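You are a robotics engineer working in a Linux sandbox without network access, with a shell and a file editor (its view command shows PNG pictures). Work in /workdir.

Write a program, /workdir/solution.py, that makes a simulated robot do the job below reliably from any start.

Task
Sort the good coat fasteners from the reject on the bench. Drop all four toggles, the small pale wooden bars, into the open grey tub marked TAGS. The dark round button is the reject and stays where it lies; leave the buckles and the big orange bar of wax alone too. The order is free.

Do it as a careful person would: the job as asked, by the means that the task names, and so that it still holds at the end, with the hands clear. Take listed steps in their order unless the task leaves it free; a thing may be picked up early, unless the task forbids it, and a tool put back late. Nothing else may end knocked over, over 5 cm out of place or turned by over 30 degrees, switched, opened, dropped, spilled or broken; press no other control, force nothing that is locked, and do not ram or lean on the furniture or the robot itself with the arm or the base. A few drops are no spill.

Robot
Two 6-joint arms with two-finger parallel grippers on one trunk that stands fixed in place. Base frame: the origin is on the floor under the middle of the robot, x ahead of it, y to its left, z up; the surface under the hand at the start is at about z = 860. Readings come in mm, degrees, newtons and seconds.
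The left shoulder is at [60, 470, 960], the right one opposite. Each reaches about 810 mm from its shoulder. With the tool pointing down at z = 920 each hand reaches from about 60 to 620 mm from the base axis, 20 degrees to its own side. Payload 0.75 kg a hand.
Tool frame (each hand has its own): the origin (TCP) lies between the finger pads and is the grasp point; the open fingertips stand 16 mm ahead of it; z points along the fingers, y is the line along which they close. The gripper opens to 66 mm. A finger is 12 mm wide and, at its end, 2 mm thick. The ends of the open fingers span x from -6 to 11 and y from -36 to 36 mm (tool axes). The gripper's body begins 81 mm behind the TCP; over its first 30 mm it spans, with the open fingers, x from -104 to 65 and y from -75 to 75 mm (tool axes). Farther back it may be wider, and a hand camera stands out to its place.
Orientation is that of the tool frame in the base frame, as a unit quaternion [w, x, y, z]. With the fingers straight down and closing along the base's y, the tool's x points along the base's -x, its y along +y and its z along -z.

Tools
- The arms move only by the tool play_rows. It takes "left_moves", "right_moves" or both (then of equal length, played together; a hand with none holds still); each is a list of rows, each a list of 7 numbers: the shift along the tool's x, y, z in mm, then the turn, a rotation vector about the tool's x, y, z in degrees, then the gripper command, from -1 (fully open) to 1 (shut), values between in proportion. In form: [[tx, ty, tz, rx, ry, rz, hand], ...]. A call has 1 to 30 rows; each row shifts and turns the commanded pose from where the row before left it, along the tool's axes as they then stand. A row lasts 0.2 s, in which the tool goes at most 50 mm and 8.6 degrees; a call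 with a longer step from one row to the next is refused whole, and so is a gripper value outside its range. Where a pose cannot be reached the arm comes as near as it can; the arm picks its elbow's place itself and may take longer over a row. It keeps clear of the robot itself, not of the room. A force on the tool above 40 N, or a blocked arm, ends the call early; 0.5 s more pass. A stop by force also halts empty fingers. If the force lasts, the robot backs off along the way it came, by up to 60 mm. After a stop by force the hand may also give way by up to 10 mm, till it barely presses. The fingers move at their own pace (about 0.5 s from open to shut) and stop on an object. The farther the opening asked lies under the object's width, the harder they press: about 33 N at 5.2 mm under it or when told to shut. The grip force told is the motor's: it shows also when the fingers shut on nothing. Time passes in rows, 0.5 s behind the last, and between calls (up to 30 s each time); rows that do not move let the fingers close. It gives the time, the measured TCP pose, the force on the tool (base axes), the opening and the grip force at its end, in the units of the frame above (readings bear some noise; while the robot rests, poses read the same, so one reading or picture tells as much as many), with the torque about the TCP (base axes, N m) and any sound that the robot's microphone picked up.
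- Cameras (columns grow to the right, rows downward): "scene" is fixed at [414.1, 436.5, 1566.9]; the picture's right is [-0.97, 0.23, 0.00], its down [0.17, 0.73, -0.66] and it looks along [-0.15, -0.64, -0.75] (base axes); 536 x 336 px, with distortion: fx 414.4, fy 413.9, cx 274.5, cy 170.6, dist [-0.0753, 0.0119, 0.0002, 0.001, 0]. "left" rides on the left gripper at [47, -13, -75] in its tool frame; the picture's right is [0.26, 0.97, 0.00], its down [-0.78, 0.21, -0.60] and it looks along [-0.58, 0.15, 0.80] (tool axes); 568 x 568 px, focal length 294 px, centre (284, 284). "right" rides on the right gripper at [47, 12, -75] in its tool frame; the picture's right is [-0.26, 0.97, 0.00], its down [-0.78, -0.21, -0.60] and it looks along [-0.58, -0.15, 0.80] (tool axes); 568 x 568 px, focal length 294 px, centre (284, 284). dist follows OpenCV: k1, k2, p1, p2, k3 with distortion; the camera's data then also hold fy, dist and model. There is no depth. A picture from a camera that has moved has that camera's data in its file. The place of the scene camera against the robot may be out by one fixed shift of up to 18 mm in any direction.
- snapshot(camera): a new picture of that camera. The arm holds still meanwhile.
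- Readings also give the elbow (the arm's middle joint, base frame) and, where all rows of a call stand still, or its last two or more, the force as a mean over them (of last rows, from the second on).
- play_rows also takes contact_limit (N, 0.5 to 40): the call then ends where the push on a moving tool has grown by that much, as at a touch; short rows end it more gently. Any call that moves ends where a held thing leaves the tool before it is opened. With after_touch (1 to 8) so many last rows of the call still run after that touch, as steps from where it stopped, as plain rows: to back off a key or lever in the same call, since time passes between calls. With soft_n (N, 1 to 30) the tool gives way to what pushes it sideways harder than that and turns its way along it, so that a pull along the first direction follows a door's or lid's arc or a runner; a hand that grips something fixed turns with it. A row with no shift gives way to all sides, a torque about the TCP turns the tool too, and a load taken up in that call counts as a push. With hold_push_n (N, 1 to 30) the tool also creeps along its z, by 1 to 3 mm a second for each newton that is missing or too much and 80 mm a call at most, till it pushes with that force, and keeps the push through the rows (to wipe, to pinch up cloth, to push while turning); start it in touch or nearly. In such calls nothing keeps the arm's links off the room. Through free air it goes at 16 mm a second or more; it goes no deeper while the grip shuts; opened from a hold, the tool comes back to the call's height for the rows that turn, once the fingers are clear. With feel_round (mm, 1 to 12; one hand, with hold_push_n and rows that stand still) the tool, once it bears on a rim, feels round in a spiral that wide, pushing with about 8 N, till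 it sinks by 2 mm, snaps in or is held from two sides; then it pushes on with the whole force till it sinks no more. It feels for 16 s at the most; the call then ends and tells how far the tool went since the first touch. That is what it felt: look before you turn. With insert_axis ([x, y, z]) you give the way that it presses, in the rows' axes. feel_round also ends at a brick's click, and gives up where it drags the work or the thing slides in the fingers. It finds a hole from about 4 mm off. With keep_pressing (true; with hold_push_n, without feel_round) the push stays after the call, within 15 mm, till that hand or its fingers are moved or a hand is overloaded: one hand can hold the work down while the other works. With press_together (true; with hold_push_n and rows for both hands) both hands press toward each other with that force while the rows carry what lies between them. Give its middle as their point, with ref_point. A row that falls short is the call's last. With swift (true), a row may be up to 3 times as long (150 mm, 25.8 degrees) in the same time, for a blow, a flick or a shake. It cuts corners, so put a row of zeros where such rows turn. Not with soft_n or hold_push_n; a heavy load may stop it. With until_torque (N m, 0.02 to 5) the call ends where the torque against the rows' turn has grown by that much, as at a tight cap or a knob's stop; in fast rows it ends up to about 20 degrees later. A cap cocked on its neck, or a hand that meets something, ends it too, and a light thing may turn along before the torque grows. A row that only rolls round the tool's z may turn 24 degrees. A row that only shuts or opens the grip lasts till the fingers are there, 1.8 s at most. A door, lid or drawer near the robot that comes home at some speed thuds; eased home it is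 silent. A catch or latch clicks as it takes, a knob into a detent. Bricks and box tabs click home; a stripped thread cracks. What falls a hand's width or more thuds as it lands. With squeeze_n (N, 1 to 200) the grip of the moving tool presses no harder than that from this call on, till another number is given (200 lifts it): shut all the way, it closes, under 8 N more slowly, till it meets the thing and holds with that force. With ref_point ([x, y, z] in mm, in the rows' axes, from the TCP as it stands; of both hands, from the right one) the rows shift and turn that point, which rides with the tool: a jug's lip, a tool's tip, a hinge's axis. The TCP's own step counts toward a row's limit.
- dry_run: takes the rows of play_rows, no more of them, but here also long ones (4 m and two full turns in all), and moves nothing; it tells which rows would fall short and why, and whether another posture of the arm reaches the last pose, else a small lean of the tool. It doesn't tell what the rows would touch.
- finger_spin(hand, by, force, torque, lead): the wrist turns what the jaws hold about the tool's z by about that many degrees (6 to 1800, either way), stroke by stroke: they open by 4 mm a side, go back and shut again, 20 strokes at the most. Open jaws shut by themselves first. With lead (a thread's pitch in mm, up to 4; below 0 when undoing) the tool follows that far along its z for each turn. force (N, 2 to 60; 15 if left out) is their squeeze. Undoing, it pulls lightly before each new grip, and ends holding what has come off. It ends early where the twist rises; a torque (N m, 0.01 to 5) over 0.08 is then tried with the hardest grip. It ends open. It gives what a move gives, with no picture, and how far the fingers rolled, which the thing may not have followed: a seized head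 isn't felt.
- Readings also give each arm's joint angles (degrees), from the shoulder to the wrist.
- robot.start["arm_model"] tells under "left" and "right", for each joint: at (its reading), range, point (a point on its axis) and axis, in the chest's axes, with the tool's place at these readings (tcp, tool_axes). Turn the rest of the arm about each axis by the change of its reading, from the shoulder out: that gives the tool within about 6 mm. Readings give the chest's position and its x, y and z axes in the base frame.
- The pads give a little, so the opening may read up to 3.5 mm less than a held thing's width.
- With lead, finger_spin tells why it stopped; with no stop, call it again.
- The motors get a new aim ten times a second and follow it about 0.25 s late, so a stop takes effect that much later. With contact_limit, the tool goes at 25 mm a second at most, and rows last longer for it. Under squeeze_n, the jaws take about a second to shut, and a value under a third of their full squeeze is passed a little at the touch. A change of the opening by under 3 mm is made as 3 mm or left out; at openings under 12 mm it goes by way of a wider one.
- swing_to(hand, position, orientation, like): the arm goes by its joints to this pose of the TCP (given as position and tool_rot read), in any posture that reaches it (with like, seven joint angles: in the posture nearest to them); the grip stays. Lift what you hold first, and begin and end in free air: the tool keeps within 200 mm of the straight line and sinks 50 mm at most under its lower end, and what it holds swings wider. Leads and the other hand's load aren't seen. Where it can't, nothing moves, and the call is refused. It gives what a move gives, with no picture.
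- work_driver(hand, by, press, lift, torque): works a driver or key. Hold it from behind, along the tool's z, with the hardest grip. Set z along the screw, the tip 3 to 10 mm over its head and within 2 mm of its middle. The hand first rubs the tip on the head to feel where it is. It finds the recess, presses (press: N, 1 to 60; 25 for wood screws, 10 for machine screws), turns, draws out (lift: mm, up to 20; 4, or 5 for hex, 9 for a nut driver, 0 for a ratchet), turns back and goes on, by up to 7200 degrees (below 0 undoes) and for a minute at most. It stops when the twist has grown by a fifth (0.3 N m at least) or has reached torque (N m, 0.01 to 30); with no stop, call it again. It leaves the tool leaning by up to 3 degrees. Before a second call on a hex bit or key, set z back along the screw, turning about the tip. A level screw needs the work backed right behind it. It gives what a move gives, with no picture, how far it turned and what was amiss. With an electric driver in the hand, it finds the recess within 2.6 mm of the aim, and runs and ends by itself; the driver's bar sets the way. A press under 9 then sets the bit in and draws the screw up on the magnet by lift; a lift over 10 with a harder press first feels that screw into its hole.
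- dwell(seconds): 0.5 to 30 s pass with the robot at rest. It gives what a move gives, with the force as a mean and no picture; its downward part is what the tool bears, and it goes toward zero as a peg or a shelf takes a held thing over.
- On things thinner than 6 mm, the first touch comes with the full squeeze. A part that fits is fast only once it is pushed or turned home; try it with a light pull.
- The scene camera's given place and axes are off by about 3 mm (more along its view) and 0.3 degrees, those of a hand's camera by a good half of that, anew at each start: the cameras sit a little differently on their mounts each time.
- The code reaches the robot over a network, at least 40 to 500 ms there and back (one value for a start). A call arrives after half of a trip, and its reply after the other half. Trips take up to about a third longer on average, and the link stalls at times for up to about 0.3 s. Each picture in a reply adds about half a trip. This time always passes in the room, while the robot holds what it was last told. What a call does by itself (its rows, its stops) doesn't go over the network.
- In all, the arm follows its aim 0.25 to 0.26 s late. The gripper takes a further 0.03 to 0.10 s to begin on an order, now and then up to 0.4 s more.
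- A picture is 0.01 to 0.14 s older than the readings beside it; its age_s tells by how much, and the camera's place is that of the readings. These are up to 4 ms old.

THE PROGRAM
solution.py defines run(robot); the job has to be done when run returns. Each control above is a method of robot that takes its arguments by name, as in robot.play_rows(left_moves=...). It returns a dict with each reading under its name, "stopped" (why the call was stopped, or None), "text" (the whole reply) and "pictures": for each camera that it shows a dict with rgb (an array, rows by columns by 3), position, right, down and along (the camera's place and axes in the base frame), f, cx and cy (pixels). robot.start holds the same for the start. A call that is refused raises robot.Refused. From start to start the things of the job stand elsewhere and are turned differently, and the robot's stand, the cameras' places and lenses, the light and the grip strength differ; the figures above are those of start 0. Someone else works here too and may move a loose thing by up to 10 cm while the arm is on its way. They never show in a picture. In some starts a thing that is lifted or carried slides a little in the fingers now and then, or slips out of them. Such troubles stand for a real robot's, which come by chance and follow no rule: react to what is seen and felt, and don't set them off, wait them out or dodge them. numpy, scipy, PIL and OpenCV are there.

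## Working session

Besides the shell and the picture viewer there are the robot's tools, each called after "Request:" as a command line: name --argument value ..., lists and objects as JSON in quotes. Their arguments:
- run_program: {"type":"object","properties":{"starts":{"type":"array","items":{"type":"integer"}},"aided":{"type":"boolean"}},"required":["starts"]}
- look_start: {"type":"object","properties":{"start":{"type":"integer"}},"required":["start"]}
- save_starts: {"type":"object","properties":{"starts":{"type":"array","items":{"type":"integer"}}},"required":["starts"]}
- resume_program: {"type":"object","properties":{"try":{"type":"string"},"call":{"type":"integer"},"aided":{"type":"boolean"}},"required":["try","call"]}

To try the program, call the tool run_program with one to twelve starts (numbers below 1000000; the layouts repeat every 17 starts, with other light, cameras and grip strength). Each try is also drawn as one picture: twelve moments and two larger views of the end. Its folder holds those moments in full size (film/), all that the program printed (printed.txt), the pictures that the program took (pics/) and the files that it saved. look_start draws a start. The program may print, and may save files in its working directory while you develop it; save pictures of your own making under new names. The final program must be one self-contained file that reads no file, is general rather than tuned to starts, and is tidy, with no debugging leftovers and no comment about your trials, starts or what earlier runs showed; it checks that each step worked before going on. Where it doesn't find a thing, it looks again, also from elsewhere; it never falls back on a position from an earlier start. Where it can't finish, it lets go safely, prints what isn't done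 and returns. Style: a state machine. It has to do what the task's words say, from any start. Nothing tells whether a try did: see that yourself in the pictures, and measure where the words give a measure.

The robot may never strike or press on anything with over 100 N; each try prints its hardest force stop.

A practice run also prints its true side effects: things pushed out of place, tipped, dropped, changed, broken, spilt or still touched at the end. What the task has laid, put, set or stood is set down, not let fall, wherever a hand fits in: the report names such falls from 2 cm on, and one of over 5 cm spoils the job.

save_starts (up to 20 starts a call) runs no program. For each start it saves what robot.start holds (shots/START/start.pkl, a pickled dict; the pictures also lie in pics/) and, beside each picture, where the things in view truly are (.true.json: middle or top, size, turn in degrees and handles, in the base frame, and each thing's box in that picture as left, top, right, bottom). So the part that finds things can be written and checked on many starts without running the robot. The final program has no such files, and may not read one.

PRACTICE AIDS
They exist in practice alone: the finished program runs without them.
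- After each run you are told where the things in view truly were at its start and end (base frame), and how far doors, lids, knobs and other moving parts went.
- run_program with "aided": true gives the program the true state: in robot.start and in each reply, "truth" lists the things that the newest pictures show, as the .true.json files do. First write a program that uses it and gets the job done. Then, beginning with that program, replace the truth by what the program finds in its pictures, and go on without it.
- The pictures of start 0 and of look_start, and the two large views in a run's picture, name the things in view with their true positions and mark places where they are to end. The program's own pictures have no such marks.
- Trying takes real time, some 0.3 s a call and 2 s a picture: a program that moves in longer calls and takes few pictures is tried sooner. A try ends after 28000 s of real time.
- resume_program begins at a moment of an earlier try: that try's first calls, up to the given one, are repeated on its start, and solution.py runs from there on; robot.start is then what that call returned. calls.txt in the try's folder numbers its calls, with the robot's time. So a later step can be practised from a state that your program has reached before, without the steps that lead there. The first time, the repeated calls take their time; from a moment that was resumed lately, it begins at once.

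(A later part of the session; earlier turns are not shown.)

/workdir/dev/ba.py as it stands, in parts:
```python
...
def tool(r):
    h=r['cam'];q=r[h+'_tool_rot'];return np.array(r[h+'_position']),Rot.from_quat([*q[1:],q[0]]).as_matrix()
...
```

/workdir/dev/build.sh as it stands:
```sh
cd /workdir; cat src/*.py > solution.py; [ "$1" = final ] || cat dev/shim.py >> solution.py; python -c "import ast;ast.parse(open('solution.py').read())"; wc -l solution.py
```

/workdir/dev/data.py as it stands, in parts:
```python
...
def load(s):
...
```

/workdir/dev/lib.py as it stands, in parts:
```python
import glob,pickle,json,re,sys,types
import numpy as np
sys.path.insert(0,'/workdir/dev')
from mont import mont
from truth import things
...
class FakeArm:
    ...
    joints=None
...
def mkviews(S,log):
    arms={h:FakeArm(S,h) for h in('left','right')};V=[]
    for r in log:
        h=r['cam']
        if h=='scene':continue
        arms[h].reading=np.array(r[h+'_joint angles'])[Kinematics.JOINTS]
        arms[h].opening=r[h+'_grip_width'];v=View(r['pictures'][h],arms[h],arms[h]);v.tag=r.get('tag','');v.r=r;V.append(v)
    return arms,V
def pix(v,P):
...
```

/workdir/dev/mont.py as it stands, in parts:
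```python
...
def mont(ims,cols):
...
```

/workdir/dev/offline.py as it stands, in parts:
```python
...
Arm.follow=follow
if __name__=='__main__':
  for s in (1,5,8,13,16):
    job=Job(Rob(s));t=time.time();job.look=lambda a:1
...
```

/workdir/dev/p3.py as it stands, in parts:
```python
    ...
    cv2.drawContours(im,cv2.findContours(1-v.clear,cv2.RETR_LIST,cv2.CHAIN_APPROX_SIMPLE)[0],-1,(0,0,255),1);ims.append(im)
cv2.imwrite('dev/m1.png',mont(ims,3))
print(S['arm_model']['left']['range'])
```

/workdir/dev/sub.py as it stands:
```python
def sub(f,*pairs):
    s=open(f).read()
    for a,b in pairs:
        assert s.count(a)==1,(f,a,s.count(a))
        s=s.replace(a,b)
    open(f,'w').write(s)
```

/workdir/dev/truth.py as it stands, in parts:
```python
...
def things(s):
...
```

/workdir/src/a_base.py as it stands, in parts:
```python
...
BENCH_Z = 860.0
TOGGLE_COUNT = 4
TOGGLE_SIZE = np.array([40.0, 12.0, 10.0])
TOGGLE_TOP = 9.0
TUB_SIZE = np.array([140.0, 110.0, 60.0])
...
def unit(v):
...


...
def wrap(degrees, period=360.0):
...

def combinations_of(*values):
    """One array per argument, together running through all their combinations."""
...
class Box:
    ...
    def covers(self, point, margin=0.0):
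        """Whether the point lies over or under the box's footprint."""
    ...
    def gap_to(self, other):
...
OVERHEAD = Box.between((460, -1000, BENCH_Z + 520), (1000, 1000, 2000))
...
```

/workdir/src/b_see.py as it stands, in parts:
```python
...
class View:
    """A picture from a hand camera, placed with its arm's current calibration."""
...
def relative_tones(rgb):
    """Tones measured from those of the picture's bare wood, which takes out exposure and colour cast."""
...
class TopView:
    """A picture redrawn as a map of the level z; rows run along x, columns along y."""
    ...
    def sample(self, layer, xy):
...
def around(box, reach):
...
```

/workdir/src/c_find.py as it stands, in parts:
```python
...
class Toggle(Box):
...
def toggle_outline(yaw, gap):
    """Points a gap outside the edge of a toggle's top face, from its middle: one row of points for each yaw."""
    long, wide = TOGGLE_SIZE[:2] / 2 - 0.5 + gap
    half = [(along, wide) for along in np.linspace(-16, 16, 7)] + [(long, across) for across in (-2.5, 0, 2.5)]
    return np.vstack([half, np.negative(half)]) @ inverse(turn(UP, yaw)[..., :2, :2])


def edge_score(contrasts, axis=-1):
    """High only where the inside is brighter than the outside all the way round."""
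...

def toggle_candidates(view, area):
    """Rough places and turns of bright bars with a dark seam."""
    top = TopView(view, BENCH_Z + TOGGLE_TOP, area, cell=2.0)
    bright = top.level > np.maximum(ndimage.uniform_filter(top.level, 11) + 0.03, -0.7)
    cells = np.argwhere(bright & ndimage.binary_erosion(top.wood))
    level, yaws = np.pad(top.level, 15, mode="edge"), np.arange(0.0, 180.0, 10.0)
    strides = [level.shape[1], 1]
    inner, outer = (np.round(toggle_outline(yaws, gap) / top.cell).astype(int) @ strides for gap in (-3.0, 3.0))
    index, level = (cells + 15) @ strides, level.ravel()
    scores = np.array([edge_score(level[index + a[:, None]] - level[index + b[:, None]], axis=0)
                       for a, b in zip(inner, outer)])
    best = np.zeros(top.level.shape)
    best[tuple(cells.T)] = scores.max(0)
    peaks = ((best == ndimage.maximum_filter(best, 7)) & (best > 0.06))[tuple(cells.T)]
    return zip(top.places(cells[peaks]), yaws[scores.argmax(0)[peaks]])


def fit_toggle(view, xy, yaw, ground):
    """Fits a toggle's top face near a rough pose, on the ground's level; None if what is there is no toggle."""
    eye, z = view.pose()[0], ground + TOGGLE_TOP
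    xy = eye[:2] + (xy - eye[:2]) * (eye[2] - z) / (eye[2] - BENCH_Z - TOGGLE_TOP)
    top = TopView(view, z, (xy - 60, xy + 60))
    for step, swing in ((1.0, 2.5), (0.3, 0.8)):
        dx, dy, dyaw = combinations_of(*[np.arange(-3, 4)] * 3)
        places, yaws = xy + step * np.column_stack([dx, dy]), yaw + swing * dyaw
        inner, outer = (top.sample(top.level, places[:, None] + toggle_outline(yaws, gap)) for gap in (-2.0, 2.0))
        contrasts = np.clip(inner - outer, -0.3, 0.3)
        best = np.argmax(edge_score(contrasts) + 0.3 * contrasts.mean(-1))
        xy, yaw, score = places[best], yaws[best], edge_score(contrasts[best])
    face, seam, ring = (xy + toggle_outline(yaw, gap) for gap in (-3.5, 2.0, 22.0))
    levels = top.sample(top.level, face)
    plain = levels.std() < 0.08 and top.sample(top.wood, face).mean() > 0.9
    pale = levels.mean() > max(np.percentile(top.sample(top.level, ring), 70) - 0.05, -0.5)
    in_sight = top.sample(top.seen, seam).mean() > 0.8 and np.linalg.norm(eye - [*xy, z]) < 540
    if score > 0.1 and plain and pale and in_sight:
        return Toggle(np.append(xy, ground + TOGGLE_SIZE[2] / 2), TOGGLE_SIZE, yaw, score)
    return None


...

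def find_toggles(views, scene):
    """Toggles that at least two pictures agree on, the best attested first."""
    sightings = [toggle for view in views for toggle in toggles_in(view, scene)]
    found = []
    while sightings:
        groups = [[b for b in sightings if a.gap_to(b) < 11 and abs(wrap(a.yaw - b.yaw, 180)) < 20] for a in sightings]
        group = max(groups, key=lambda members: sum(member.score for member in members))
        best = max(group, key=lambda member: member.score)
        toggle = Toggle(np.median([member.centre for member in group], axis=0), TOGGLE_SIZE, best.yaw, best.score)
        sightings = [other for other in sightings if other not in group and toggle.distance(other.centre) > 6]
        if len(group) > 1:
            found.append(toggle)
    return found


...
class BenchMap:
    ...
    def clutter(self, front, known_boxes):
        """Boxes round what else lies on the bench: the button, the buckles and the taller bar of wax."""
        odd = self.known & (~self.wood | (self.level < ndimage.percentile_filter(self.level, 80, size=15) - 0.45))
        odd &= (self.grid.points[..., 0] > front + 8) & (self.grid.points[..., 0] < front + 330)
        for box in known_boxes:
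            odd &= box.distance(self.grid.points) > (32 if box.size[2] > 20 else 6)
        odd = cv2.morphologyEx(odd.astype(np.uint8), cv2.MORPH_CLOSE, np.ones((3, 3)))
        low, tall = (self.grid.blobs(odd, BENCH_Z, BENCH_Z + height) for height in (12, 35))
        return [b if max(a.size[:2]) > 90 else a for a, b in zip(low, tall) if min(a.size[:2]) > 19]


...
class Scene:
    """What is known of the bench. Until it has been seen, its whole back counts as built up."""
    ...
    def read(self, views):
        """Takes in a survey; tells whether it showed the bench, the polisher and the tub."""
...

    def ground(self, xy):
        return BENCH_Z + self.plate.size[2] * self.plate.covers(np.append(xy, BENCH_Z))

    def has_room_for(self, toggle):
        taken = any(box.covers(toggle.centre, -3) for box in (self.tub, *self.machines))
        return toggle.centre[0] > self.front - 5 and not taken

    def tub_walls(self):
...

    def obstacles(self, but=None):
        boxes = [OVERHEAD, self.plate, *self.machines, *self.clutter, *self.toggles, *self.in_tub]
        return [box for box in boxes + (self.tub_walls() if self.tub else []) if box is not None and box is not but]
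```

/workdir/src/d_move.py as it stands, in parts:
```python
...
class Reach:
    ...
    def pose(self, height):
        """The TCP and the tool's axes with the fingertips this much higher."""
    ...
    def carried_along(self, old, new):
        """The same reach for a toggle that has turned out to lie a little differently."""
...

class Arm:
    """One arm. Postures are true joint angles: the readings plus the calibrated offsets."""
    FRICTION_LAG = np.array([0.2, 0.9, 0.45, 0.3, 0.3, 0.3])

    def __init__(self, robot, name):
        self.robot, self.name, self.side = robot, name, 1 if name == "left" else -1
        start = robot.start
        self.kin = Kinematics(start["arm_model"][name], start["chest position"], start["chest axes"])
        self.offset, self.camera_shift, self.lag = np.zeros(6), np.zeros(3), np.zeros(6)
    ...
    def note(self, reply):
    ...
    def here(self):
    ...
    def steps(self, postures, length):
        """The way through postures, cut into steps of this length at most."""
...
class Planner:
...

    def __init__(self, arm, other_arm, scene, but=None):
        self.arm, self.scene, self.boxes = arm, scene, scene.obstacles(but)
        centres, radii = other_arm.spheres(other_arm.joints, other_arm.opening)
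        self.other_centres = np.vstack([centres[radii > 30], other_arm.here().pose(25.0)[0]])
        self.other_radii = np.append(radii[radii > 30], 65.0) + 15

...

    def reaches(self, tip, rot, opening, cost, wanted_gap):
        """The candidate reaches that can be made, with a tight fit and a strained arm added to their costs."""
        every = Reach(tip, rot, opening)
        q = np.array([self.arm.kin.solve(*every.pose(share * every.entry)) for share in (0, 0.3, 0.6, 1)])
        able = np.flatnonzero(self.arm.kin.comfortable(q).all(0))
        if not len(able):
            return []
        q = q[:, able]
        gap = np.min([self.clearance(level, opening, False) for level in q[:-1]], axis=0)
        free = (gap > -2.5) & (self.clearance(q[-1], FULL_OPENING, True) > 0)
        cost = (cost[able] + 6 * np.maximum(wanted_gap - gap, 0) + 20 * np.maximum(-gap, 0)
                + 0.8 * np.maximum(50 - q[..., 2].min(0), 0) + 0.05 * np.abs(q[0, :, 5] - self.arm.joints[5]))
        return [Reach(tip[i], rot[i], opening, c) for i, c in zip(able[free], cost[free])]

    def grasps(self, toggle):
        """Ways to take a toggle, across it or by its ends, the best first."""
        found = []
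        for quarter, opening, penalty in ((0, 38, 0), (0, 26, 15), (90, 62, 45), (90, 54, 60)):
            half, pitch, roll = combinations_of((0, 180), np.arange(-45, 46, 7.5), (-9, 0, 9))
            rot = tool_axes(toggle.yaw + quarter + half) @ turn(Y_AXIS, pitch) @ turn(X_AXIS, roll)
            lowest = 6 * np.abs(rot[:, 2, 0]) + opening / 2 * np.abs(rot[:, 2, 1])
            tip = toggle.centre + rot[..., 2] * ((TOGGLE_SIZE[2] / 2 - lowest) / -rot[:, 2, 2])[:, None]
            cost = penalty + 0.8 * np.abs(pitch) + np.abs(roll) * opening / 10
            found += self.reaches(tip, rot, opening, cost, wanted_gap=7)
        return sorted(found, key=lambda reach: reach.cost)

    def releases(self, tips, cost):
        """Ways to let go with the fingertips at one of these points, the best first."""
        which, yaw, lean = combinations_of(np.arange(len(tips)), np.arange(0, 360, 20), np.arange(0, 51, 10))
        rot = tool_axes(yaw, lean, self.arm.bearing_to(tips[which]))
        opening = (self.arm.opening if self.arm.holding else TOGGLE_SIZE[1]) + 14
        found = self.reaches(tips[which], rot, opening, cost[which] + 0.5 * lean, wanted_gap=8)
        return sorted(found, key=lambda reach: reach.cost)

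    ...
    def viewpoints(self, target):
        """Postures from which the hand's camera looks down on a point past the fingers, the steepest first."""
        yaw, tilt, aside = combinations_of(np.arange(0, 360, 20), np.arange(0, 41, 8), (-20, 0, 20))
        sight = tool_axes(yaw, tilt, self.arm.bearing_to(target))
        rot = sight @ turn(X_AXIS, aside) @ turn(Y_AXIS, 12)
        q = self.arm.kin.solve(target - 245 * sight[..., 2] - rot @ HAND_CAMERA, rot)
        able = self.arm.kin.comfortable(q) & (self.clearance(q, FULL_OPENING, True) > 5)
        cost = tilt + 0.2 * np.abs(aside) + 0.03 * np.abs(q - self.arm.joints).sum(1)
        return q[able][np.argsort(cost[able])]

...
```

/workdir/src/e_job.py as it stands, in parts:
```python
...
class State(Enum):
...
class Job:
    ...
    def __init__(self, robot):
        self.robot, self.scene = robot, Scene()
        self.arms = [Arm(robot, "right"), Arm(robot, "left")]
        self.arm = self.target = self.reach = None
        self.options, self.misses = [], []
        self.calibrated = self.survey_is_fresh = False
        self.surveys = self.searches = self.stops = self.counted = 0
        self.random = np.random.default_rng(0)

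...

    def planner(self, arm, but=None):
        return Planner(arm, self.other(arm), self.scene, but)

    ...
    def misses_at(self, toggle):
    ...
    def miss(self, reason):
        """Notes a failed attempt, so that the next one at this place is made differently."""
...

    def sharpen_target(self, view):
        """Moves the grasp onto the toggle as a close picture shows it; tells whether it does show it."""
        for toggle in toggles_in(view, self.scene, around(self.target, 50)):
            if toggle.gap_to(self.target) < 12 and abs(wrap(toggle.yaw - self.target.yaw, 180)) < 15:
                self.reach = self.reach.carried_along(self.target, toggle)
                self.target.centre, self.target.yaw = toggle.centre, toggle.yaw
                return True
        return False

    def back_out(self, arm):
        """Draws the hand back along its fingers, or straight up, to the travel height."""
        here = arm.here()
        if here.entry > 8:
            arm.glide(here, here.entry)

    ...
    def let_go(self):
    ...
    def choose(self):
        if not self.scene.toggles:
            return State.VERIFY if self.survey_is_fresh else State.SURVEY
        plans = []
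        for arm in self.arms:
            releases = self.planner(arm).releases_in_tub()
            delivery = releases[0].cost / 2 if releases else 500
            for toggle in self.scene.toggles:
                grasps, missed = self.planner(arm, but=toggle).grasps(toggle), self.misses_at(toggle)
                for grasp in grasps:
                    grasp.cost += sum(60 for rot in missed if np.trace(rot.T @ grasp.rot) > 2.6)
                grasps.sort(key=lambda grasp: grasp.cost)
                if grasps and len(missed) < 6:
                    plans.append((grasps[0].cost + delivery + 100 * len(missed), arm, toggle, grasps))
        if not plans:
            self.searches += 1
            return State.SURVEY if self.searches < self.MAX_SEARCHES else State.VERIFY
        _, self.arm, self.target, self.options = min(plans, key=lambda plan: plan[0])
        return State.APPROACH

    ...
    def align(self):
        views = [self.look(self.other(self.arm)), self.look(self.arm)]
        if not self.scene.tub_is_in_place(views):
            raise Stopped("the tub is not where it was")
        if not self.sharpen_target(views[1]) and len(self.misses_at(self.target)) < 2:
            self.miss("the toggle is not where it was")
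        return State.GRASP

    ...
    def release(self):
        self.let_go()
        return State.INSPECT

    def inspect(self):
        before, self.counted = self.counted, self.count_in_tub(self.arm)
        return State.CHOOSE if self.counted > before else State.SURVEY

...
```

```bash
cd /workdir; cat > dev/rep.py <<'E'
from lib import *
class Rob:
    class Refused(Exception):pass
def replay(d,want=lambda st:True):
    """yields (state, kind, payload) with Views for snaps"""
    S,L=pickle.load(open(f'/workdir/runs/{d}/log.pkl','rb'));rb=Rob();rb.start=S
    arms={h:Arm(rb,h) for h in('right','left')}
    infos=[pickle.loads(r) for k,a,r in L if k=='info']
    for a,(o,c) in zip(arms.values(),infos[-1]['cal']):a.offset,a.camera_shift=o,c
    st=None;info=None
    for k,a,r in L:
        if k=='state':st=a;yield st,'state',None,info
        elif k=='info':info=pickle.loads(r);yield st,'info',None,info
        elif k=='rows':
            h=list(a)[0][:-6];arms[h].note(r);yield st,'rows',(arms[h],np.array(a[h+'_moves']),r),info
        elif want(st):
            h=a['camera'];yield st,'view',View(r['pictures'][h],arms[h],arms['left' if h=='right' else 'right']),info
def draw(v):
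    im=(255*(v.rgb[...,::-1]/255)**.7).astype(np.uint8).copy()
    cv2.drawContours(im,cv2.findContours(1-v.clear,cv2.RETR_LIST,cv2.CHAIN_APPROX_SIMPLE)[0],-1,(0,0,255),1);return im
E
cat > dev/p5.py <<'E'
from rep import *
ims=[];keep=[]
for s in (7,8,12,15,13,2):
    last=None;prev=None
    for st,k,x,info in replay(f'006_start{s}',lambda st:st in('align','grasp')):
        if k=='view':last=(x,info);keep.append((s,st,x.rgb,x.clear,x.pose(),x.focal,x.middle,info['reach']))
        if k=='state':
            if st=='recover' and prev=='align':
                v,i=last;c=i['reach']['tip']+[0,0,9];top=TopView(v,869,(c[:2]-45,c[:2]+45),.5)
                u=pix(v,c)[0].astype(int);im=np.pad(draw(v),((100,100),(100,100),(0,0)))[u[1]+10:u[1]+190,u[0]+10:u[0]+190]
                ims+=[im,cv2.cvtColor(np.clip((top.level-top.level[85:95,85:95].mean())*250+180,0,255).astype(np.uint8),cv2.COLOR_GRAY2BGR)]
            prev=st
cv2.imwrite('dev/m1.png',mont(ims,6))
E
python dev/p5.py
cat > dev/p6.py <<'E'
from rep import *
d=sys.argv[1];H=[]
for st,k,x,info in replay(d,lambda st:False):
    if k=='rows':
        a,rows,r=x;H.append('%s %s n%d tip%s q%s F%s T%s %s'%(st,a.name[0],len(rows),a.here().tip.round(),a.reading.round(),np.round(r[a.name+'_force']),np.round(r[a.name+'_torque'],1),(r['stopped'] or '')[:17]))
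idx=[i for i,h in enumerate(H) if 'stopped' in h]
for i in sorted({j for i in idx for j in range(i-int(sys.argv[2]),i+1)}):print(i,re.sub(r'\.(?=[ \]])','',re.sub(' +',' ',H[i])))
E
python dev/p6.py 006_start2 2;python dev/p6.py 006_start8 4
```

```text
95 release r n3 tip[516 49 889] q[ 47 57 32 4 64 -50] F[-26 -27 -4] T[ 0.2 -0.3 -0 ] 
96 release r n4 tip[517 49 887] q[ 47 58 31 4 64 -50] F[-14 -13 -1] T[ 0 -0.2 -0.1] 
97 release r n8 tip[513 43 886] q[ 47 55 36 3 62 -50] F[-18 -18 -0] T[-0.3 0.1 0 ] stopped in row 3 
98 recover r n8 tip[509 38 883] q[ 47 54 39 3 62 -50] F[-25 -26 -4] T[ 0.2 -0.3 -0 ] stopped in row 4 
99 recover r n8 tip[502 32 884] q[ 47 52 43 4 62 -50] F[-19 -20 -2] T[-0 0 -0] stopped in row 4 
173 survey l n15 tip[ 286 313 1112] q[ 16 -42 124 28 62 -43] F[ 7 -3 8] T[ 0.2 0.3 -0.2] 
174 verify r n25 tip[ 468 42 1005] q[ 49 46 32 6 76 -126] F[-24 -26 -11] T[ 0.3 -0.1 -0 ] 
175 verify r n1 tip[466 45 999] q[ 49 45 34 6 74 -126] F[-19 -21 -11] T[ 0.4 -0.2 0 ] stopped in row 1 
176 recover r n4 tip[466 45 999] q[ 49 45 34 6 74 -126] F[-16 -18 -9] T[ 0.4 -0.2 -0 ] 
177 recover l n4 tip[ 285 314 1110] q[ 16 -42 124 28 62 -43] F[-0 3 -1] T[-0.1 0.2 -0.1] 
178 survey r n25 tip[ 470 31 1005] q[ 48 42 38 8 74 -123] F[-23 -25 -12] T[ 0.4 -0.2 -0.1] stopped in row 3 
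134 release r n4 tip[483 89 938] q[54 48 46 -2 46 -6] F[-19 -27 -4] T[ 0.4 -0.2 0 ] 
135 release r n3 tip[489 93 920] q[53 51 43 -1 47 -7] F[-22 -27 -4] T[ 0.4 -0.3 0 ] 
136 release r n3 tip[497 106 904] q[54 58 33 -1 50 -6] F[-22 -30 -4] T[ 0.4 -0.2 0 ] 
137 release r n4 tip[498 106 904] q[54 58 33 -1 50 -6] F[13 16 4] T[-0.3 0.4 -0 ] 
138 release r n7 tip[492 101 906] q[54 56 36 -1 49 -6] F[-19 -27 -2] T[-0.2 0.2 -0 ] stopped in row 4 
139 recover r n6 tip[487 95 905] q[54 53 41 -1 48 -6] F[-22 -29 -3] T[ 0.3 -0.3 0 ] stopped in row 4 
```

View /workdir/dev/m1.png

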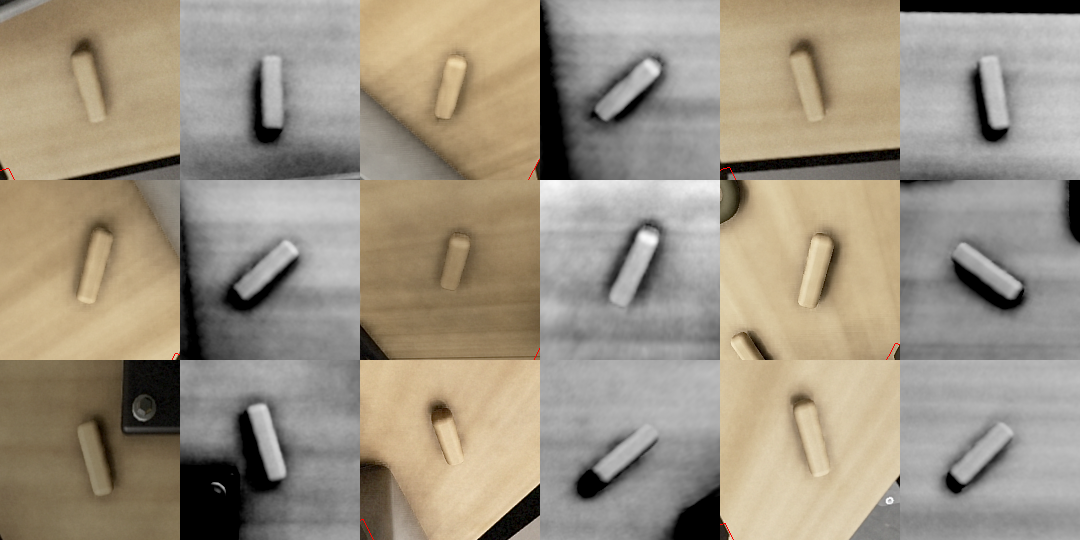

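```bash
cd /workdir; cat > dev/p7.py <<'E'
from rep import *
import os
D=[];keep=[]
for d in sorted(os.listdir('runs')):
    if d[:3] not in sys.argv[1:]:continue
    n=0
    for st,k,x,info in replay(d,lambda st:st in('align','grasp')):
        if k=='state':n=0
        if k=='rows' and st!='grasp':
            a,rows,r=x;D.append((a.reading[2],np.linalg.norm(r[a.name+'_force']),a.reading[4]))
        if k=='view':
            n+=1
            if st=='grasp' or n==2:
                tip=info['reach']['tip'];t=min(info['toggles'],key=lambda t:np.linalg.norm(t['centre']-tip))
                keep.append((d,st,x.rgb,x.clear,x.pose(),x.focal,x.middle,t))
D=np.array(D)
for lo in (25,35,40,45,50,55,60,70,80,100):
    m=(D[:,0]>=lo)&(D[:,0]<lo+(5 if 30<lo<60 else 10));print(lo,m.sum(),np.percentile(D[m,1],[50,90,100]) if m.any() else '')
pickle.dump(keep,open('dev/close.pkl','wb'))
E
python dev/p7.py 005 006
cat > dev/p8.py <<'E'
from lib import *
K=pickle.load(open('dev/close.pkl','rb'))
def mk(k):
    v=View.__new__(View);v.rgb,v.clear,pose,v.focal,v.middle=k[2:7];v.tones=relative_tones(v.rgb);v.pose=lambda:pose;return v
if __name__=='__main__':
  ims=[]
  for k in K:
    v=mk(k);t=k[7];xy=t['centre'][:2];top=TopView(v,869,(xy-60,xy+60))
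    dx,dy,da=combinations_of(np.arange(-9,10),np.arange(-9,10),np.arange(-9,10,3));P=xy+np.c_[dx,dy];Y=t['yaw']+da
    i,o=(top.sample(top.level,P[:,None]+toggle_outline(Y,g)) for g in(-2,2));c=np.clip(i-o,-.3,.3);b=np.argmax(edge_score(c)+.3*c.mean(-1))
    face,seam,ring=(P[b]+toggle_outline(Y[b],g) for g in(-3.5,2,22));l=top.sample(top.level,face)
    txt='%d %d %d %d'%(100*edge_score(c[b]),100*l.std(),100*(l.mean()-np.percentile(top.sample(top.level,ring),70)),100*top.sample(top.seen,seam).mean())
    im=cv2.cvtColor(np.clip((top.level-l.mean())*250+180,0,255).astype(np.uint8),cv2.COLOR_GRAY2BGR)[25:95,25:95];im=cv2.resize(im,None,fx=2,fy=2)
    for p in P[b]+toggle_outline(Y[b],0):cv2.circle(im,((p-xy+35)[::-1]*2+.5).astype(int),1,(0,0,255),-1)
    cv2.putText(im,txt,(1,12),0,.45,(0,255,255) if k[1]=='align' else (0,255,0));ims.append(im)
  cv2.imwrite('dev/m1.png',mont(ims,12))
E
python dev/p8.py
```

```text
25 29 [29.  37.  37.9]
35 33 [30.7 34.8 36.5]
40 40 [28.5 34.2 36.2]
45 71 [26.4 31.2 33.2]
50 114 [23.6 29.1 34.6]
55 157 [21.5 26.5 29.2]
60 204 [21.2 24.8 27.4]
70 108 [18.6 21.1 22.5]
80 19 [ 9.4 15.9 16.7]
100 11 [11.8 15.8 16.4]
```

View /workdir/dev/m1.png

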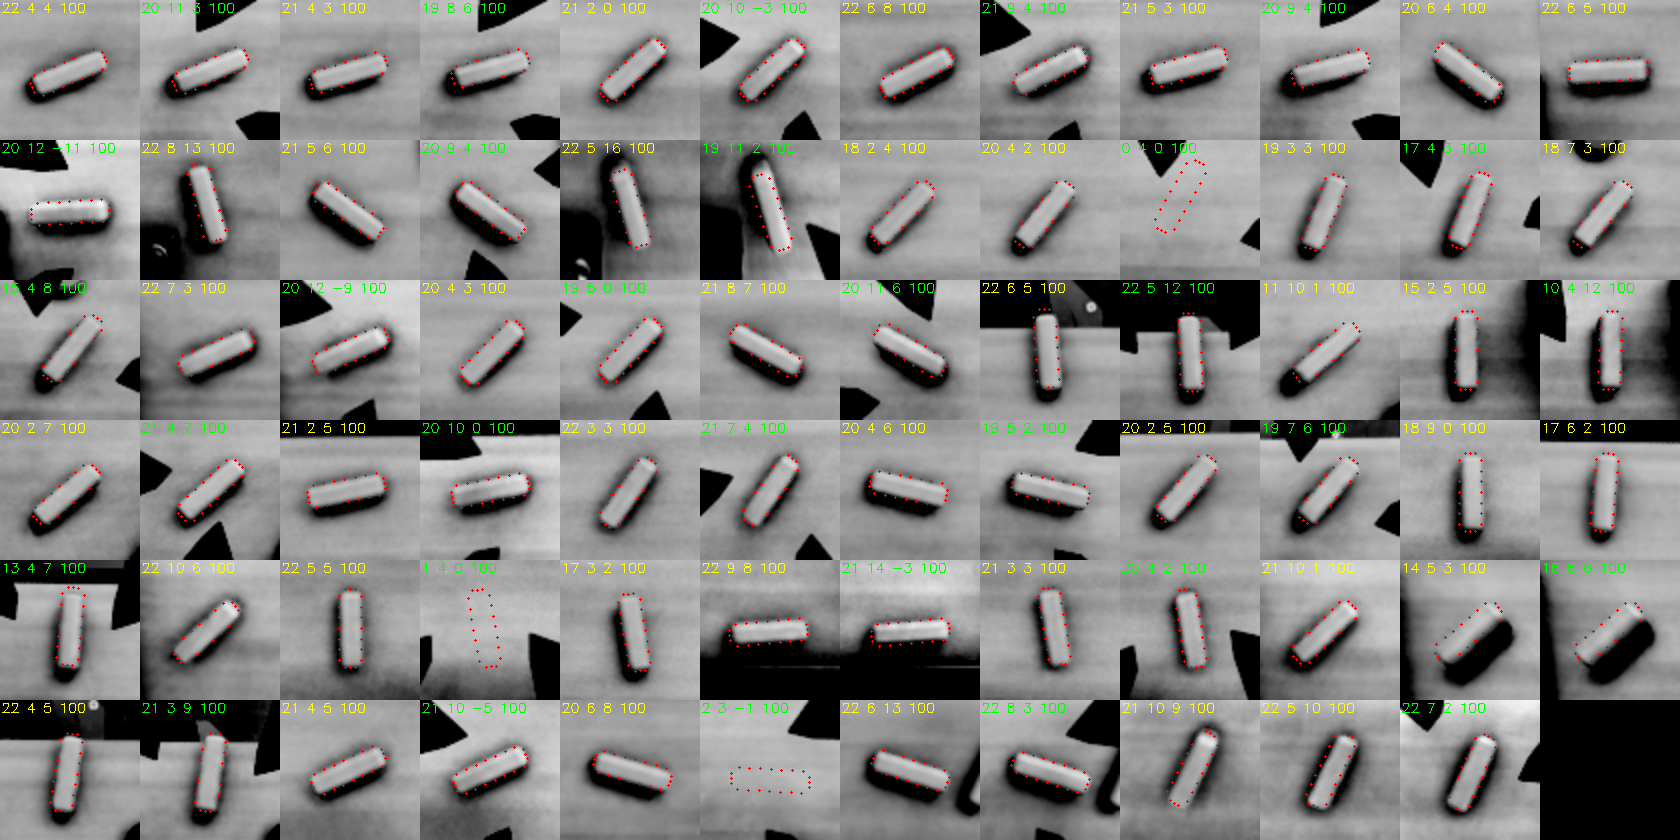

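```bash
cd /workdir; python - <<'E'
import sys;sys.path.insert(0,'dev')
from sub import sub
s=open('src/c_find.py').read()
a=s.index('def fit_toggle');b=s.index('def find_toggles')
s=s[:a]+'''def fit_toggle(top, xy, yaw, steps):
    """The toggle whose top face best fits the picture near a rough pose, searched in ever finer steps."""
    dx, dy, dyaw = combinations_of(*[np.arange(-5, 6)] * 2, np.arange(-3, 4))
    for step, swing in steps:
        places, yaws = xy + step * np.column_stack([dx, dy]), yaw + swing * dyaw
        inner, outer = (top.sample(top.level, places[:, None] + toggle_outline(yaws, gap)) for gap in (-2.0, 2.0))
        contrasts = np.clip(inner - outer, -0.3, 0.3)
        best = np.argmax(edge_score(contrasts) + 0.3 * contrasts.mean(-1))
        xy, yaw = places[best], yaws[best]
    return Toggle(np.append(xy, top.z - TOGGLE_TOP + TOGGLE_SIZE[2] / 2), TOGGLE_SIZE, yaw, edge_score(contrasts[best]))


def refit_toggle(view, toggle):
    """A known toggle as a close picture shows it; None if it is no longer there."""
    top = TopView(view, toggle.centre[2] - TOGGLE_SIZE[2] / 2 + TOGGLE_TOP, around(toggle, 45))
    fit = fit_toggle(top, toggle.centre[:2], toggle.yaw, ((2.0, 4.0), (0.4, 1.0)))
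    face = fit.centre[:2] + toggle_outline(fit.yaw, -3.0)
    return fit if fit.score > 0.06 and top.sample(top.wood, face).mean() > 0.7 else None


def toggles_in(view, scene):
    """The toggles that one picture shows outside the tub."""
    eye, fits = view.pose()[0], []
    for xy, yaw in toggle_candidates(view):
        z = scene.ground(xy) + TOGGLE_TOP
        xy = eye[:2] + (xy - eye[:2]) * (eye[2] - z) / (eye[2] - BENCH_Z - TOGGLE_TOP)
        top = TopView(view, z, (xy - 60, xy + 60))
        fit = fit_toggle(top, xy, yaw, ((0.7, 2.5),))
        face, seam, ring = (fit.centre[:2] + toggle_outline(fit.yaw, gap) for gap in (-3.0, 2.0, 22.0))
        levels = top.sample(top.level, face)
        plain = levels.std() < 0.09 and top.sample(top.wood, face).mean() > 0.9
        pale = levels.mean() > max(np.percentile(top.sample(top.level, ring), 70) - 0.05, -0.6)
        in_sight = top.sample(top.seen, seam).mean() > 0.8 and np.linalg.norm(eye - fit.centre) < 540
        if fit.score > 0.1 and plain and pale and in_sight and scene.has_room_for(fit):
            fits.append(fit)
    return [a for a in fits if not any(b.score > a.score and b.gap_to(a) < 9 for b in fits)]


'''+s[b:]
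open('src/c_find.py','w').write(s)
sub('src/c_find.py',("def toggle_candidates(view, area):","def toggle_candidates(view):"),("BENCH_Z + TOGGLE_TOP, area, cell=2.0)","BENCH_Z + TOGGLE_TOP, cell=2.0)"),
("TOGGLE_SIZE[:2] / 2 - 0.5 + gap","TOGGLE_SIZE[:2] / 2 - 1 + gap"),("np.linspace(-16, 16, 7)","np.linspace(-15, 15, 7)"),("(-2.5, 0, 2.5)","(-2, 0, 2)"))
s=open('src/e_job.py').read()
a=s.index('    def sharpen_target');b=s.index('    def back_out')
s=s[:a]+'''    def sharpen_target(self, view):
        """Moves the grasp onto the toggle as a close picture shows it. Surveys that insist on it outvote the picture."""
        toggle = refit_toggle(view, self.target)
        if toggle:
            self.reach = self.reach.carried_along(self.target, toggle)
            self.target.centre, self.target.yaw = toggle.centre, toggle.yaw
        elif len(self.misses_at(self.target)) < 2:
            self.miss("the toggle is not where it was")

'''+s[b:]
open('src/e_job.py','w').write(s)
sub('src/e_job.py',('''        if not self.sharpen_target(views[1]) and len(self.misses_at(self.target)) < 2:
            self.miss("the toggle is not where it was")
''','''        self.sharpen_target(views[1])
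'''))
sub('src/d_move.py',("0.8 * np.maximum(50 - q[..., 2].min(0), 0)","strain(q).max(0)"),
("cost = tilt + 0.2 * np.abs(aside)","cost = tilt + strain(q) + 0.2 * np.abs(aside)"),
("class Arm:",'''def strain(q):
    """A cost for a nearly straight elbow, at which joint friction reads as a large force on the tool."""
    return 0.6 * np.maximum(56 - q[..., 2], 0) + 7 * np.maximum(44 - q[..., 2], 0)


class Arm:'''))
E
cat > dev/evs.py <<'E'
"""survey detector on first surveys of runs"""
from rep import *
import os
for d in sorted(os.listdir('runs')):
    if d[:3] not in sys.argv[1:]:continue
    s=int(d.split('start')[1])%17;V=[]
    for st,k,x,info in replay(d):
        if k=='view':V.append(x)
        if k=='info':break
    sc=Scene();ok=sc.read(V);TT=[t for t in things(s) if t['name']=='toggle'];n=[0]*4;F=[]
    for v in V:
        for f in toggles_in(v,sc):
            e=[np.linalg.norm(f.centre-t['centre']) for t in TT]
            if min(e)<12:n[np.argmin(e)]+=1
            else:F.append(f.centre[:2].round().astype(int).tolist())
    tb=[t for t in things(s) if t['name']=='tag tub'][0]
    e=np.mean([min((x.centre-t['centre'] for t in TT),key=np.linalg.norm) for x in sc.toggles],0)
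    print(d,ok,len(V),len(sc.toggles),n,F,'err',e[:2],'tub',(sc.tub.centre-tb['centre']-e)[:2],round(wrap(sc.tub.yaw-tb['yaw'],180),1),'clut',len(sc.clutter),len(sc.machines))
E
python dev/evs.py 005 006; python - <<'E'
import sys;sys.path.insert(0,'/workdir/dev')
from p8 import *
print([(lambda f:int(f.score*100) if f else None)(refit_toggle(mk(k),Toggle(**k[7]))) for k in K])
E
sed -i 's/for s in (1,5,8,13,16)/for s in (2,8,13)/' dev/offline.py; python dev/offline.py
```

```text
005_start0 True 18 5 [8, 8, 6, 13] [[319, 222], [315, 219]] err [-0.3 29.4] tub [  4.8 -32.2] -1.3 clut 4 2
006_start12 True 18 4 [8, 8, 10, 11] [] err [-2.6 -1.6] tub [ 1.4 -0.4] -1.0 clut 4 2
006_start13 True 18 4 [10, 10, 11, 7] [] err [-2.8 -4.4] tub [ 6.8 -2.3] -1.0 clut 4 2
006_start15 True 18 4 [9, 8, 10, 3] [] err [-0.8  3.3] tub [ 0.8 -1.3] -1.0 clut 4 2
006_start2 True 18 4 [11, 9, 10, 9] [] err [3.1 4.8] tub [5.2 0.2] 0.5 clut 5 2
006_start7 True 18 4 [11, 3, 8, 3] [[270, 373], [269, 264]] err [ 0.1 -3.6] tub [-0.6 -3.1] -1.5 clut 4 2
006_start8 True 18 4 [12, 10, 12, 8] [] err [ 2.5 -1.4] tub [4.5 0.1] 0.9 clut 4 2
[22, 21, 22, 21, 22, 22, 22, 22, 22, 21, 20, 22, 21, 22, 22, 21, 22, 18, 20, 21, None, 21, 18, 19, 17, 22, 21, 21, 21, 21, 21, 22, 22, 14, 19, 17, 21, 21, 22, 21, 22, 22, 21, 20, 21, 19, 21, 18, 18, 22, 22, None, 20, 22, 22, 22, 22, 22, 15, 17, 22, 22, 22, 21, 20, None, 22, 22, 21, 22, 22]
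2 [9, 9, 9, 9] l o38 c0 l0 w1 >h17 l20 w1 v34 | l o38 c2 l0 w1 >h17 l20 w1 v34 | r o38 c0 l0 w1 >h30 l29 w1 v67 | r o38 c1 l0 w1 >h30 l29 w1 v67 17s
8 [9, 9, 9, 9] l o38 c3 l0 w1 >h17 l10 w1 v0 | l o38 c6 l7 w1 >h17 l10 w1 v0 | r o38 c1 l0 w1 >h45 l40 w1 v67 | l o38 c78 l45 w1 >h17 l10 w1 v0 18s
13 [9, 9, 9, 9] r o38 c3 l0 w1 >h30 l29 w1 v67 | r o38 c4 l0 w1 >h30 l29 w1 v67 | r o38 c5 l0 w1 >h30 l29 w1 v67 | l o38 c12 l15 w1 >h45 l40 w1 v67 16s
```

```bash
cd /workdir; python - <<'E'
import sys;sys.path.insert(0,'dev')
from sub import sub
sub('src/c_find.py',
('''        pale = levels.mean() > max(np.percentile(top.sample(top.level, ring), 70) - 0.05, -0.6)
''','''        # The bench seen through a buckle's window has a toggle's shape, but is darker than the bench around.
        framed = any(box.covers(fit.centre, 4) for box in scene.clutter)
        pale = levels.mean() > max(np.percentile(top.sample(top.level, ring), 70) + (0.03 if framed else -0.05), -0.6)
'''),
("scene.has_room_for(fit)","scene.is_loose(fit, eye)"),
('''    def ground(self, xy):
        return BENCH_Z + self.plate.size[2] * self.plate.covers(np.append(xy, BENCH_Z))

    def has_room_for(self, toggle):
        taken = any(box.covers(toggle.centre, -3) for box in (self.tub, *self.machines))
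        return toggle.centre[0] > self.front - 5 and not taken
''','''    def supports(self, point):
        """The flat things that a toggle at this point would lie on."""
        return [box for box in (self.plate, *self.clutter) if box.size[2] < 15 and box.covers(point)]

    def ground(self, xy):
        return BENCH_Z + max((box.size[2] for box in self.supports(np.append(xy, BENCH_Z))), default=0)

    def is_loose(self, toggle, eye):
        """Whether a sighting is on the open bench, and neither in a machine nor seen through the tub's mouth."""
        mouth = eye + (toggle.centre - eye) * (eye[2] - BENCH_Z - TUB_SIZE[2]) / (eye[2] - toggle.centre[2])
        enclosed = any(box.covers(toggle.centre, -3) for box in (self.tub, *self.machines))
        return toggle.centre[0] > self.front - 5 and not enclosed and not self.tub.covers(mouth)
'''),
('''    def obstacles(self, but=None):
        boxes = [OVERHEAD, self.plate, *self.machines, *self.clutter, *self.toggles, *self.in_tub]
        return [box for box in boxes + (self.tub_walls() if self.tub else []) if box is not None and box is not but]
''','''    def obstacles(self, target=None):
        """Everything to keep clear of; a toggle that is to be taken, and what it lies on, do not count."""
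        boxes = [OVERHEAD, self.plate, *self.machines, *self.clutter, *self.toggles, *self.in_tub]
        exempt = [None, target, *(self.supports(target.centre) if target else [])]
        return [box for box in boxes + (self.tub_walls() if self.tub else []) if box not in exempt]
'''),
("for height in (12, 35))","for height in (10, 35))"),
("        if len(group) > 1:\n            found.append(toggle)\n    return found","        if len(group) > 1:\n            found.append(toggle)\n    return found[:TOGGLE_COUNT]"),
)
sub('src/d_move.py',
("scene, but=None):","scene, target=None):"),("scene.obstacles(but)","scene.obstacles(target)"),
("def reaches(self, tip, rot, opening, cost, wanted_gap):","def reaches(self, tip, rot, opening, cost, least_gap):"),
("(gap > -2.5)","(gap > least_gap)"),("np.maximum(wanted_gap - gap, 0)","np.maximum(7 - gap, 0)"),("wanted_gap=7","least_gap=-7"),("wanted_gap=8","least_gap=-2"),
('''        for quarter, opening, penalty in ((0, 38, 0), (0, 26, 15), (90, 62, 45), (90, 54, 60)):
            half, pitch, roll = combinations_of((0, 180), np.arange(-45, 46, 7.5), (-9, 0, 9))
''','''        for quarter, opening, play, penalty in ((0, 38, 9, 0), (0, 26, 9, 15), (90, 62, 3, 45), (90, 54, 3, 60)):
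            half, pitch, roll, aside = combinations_of((0, 180), np.arange(-45, 46, 7.5), (-9, 0, 9), (-1, 0, 1))
'''),
('''            cost = penalty + 0.8 * np.abs(pitch) + np.abs(roll) * opening / 10
''','''            tip += play * aside[:, None] * unit(rot[..., 0] * (1, 1, 0))
            cost = penalty + 0.8 * np.abs(pitch) + np.abs(roll) * opening / 10 + 45 * np.abs(aside)
'''),
)
sub('src/e_job.py',
("def planner(self, arm, but=None):","def planner(self, arm, target=None):"),("self.scene, but)","self.scene, target)"),("self.planner(arm, but=toggle)","self.planner(arm, toggle)"),
("self.stops = self.counted = 0","self.stops = self.released = self.counted = 0"),
("        self.let_go()\n        return State.INSPECT","        self.let_go()\n        self.released += 1\n        return State.INSPECT"),
("        return State.CHOOSE if self.counted > before else State.SURVEY","        if min(self.counted, self.released) >= TOGGLE_COUNT and not self.scene.toggles:\n            return State.FINISH\n        return State.CHOOSE if self.counted > before else State.SURVEY"),
)
E
sed -i "s/'clut',len(sc.clutter)/'clut',[b.centre[:2].round().tolist()+b.size.round().tolist() for b in sc.clutter] if len(sc.clutter)!=4 else 4/" dev/evs.py; python dev/evs.py 005 006; bash dev/build.sh
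```

```text
005_start0 True 18 4 [8, 8, 6, 13] [[319, 223], [315, 217]] err [ 0.7 -1.2] tub [ 3.8 -1.6] -1.3 clut 4 2
006_start12 True 18 4 [8, 8, 10, 11] [] err [-2.6 -1.6] tub [ 1.4 -0.4] -1.0 clut 4 2
006_start13 True 18 4 [10, 10, 11, 7] [] err [-2.8 -4.4] tub [ 6.8 -2.3] -1.0 clut 4 2
006_start15 True 18 4 [9, 8, 10, 3] [] err [-0.8  3.3] tub [ 0.8 -1.3] -1.0 clut 4 2
006_start2 True 18 4 [11, 9, 10, 9] [] err [3.1 4.8] tub [5.2 0.2] 0.5 clut [[623.0, 52.0, 23.0, 102.0, 35.0], [375.0, -226.0, 24.0, 26.0, 10.0], [370.0, 383.0, 70.0, 52.0, 10.0], [372.0, 274.0, 56.0, 68.0, 10.0], [366.0, -362.0, 128.0, 58.0, 35.0]] 2
006_start7 True 18 4 [11, 3, 8, 3] [[272, 367], [271, 256]] err [ 0.1 -3.6] tub [-0.6 -3.1] -1.5 clut 4 2
006_start8 True 18 4 [12, 10, 12, 8] [] err [ 2.5 -1.4] tub [4.5 0.1] 0.9 clut 4 2
1157 solution.py
```

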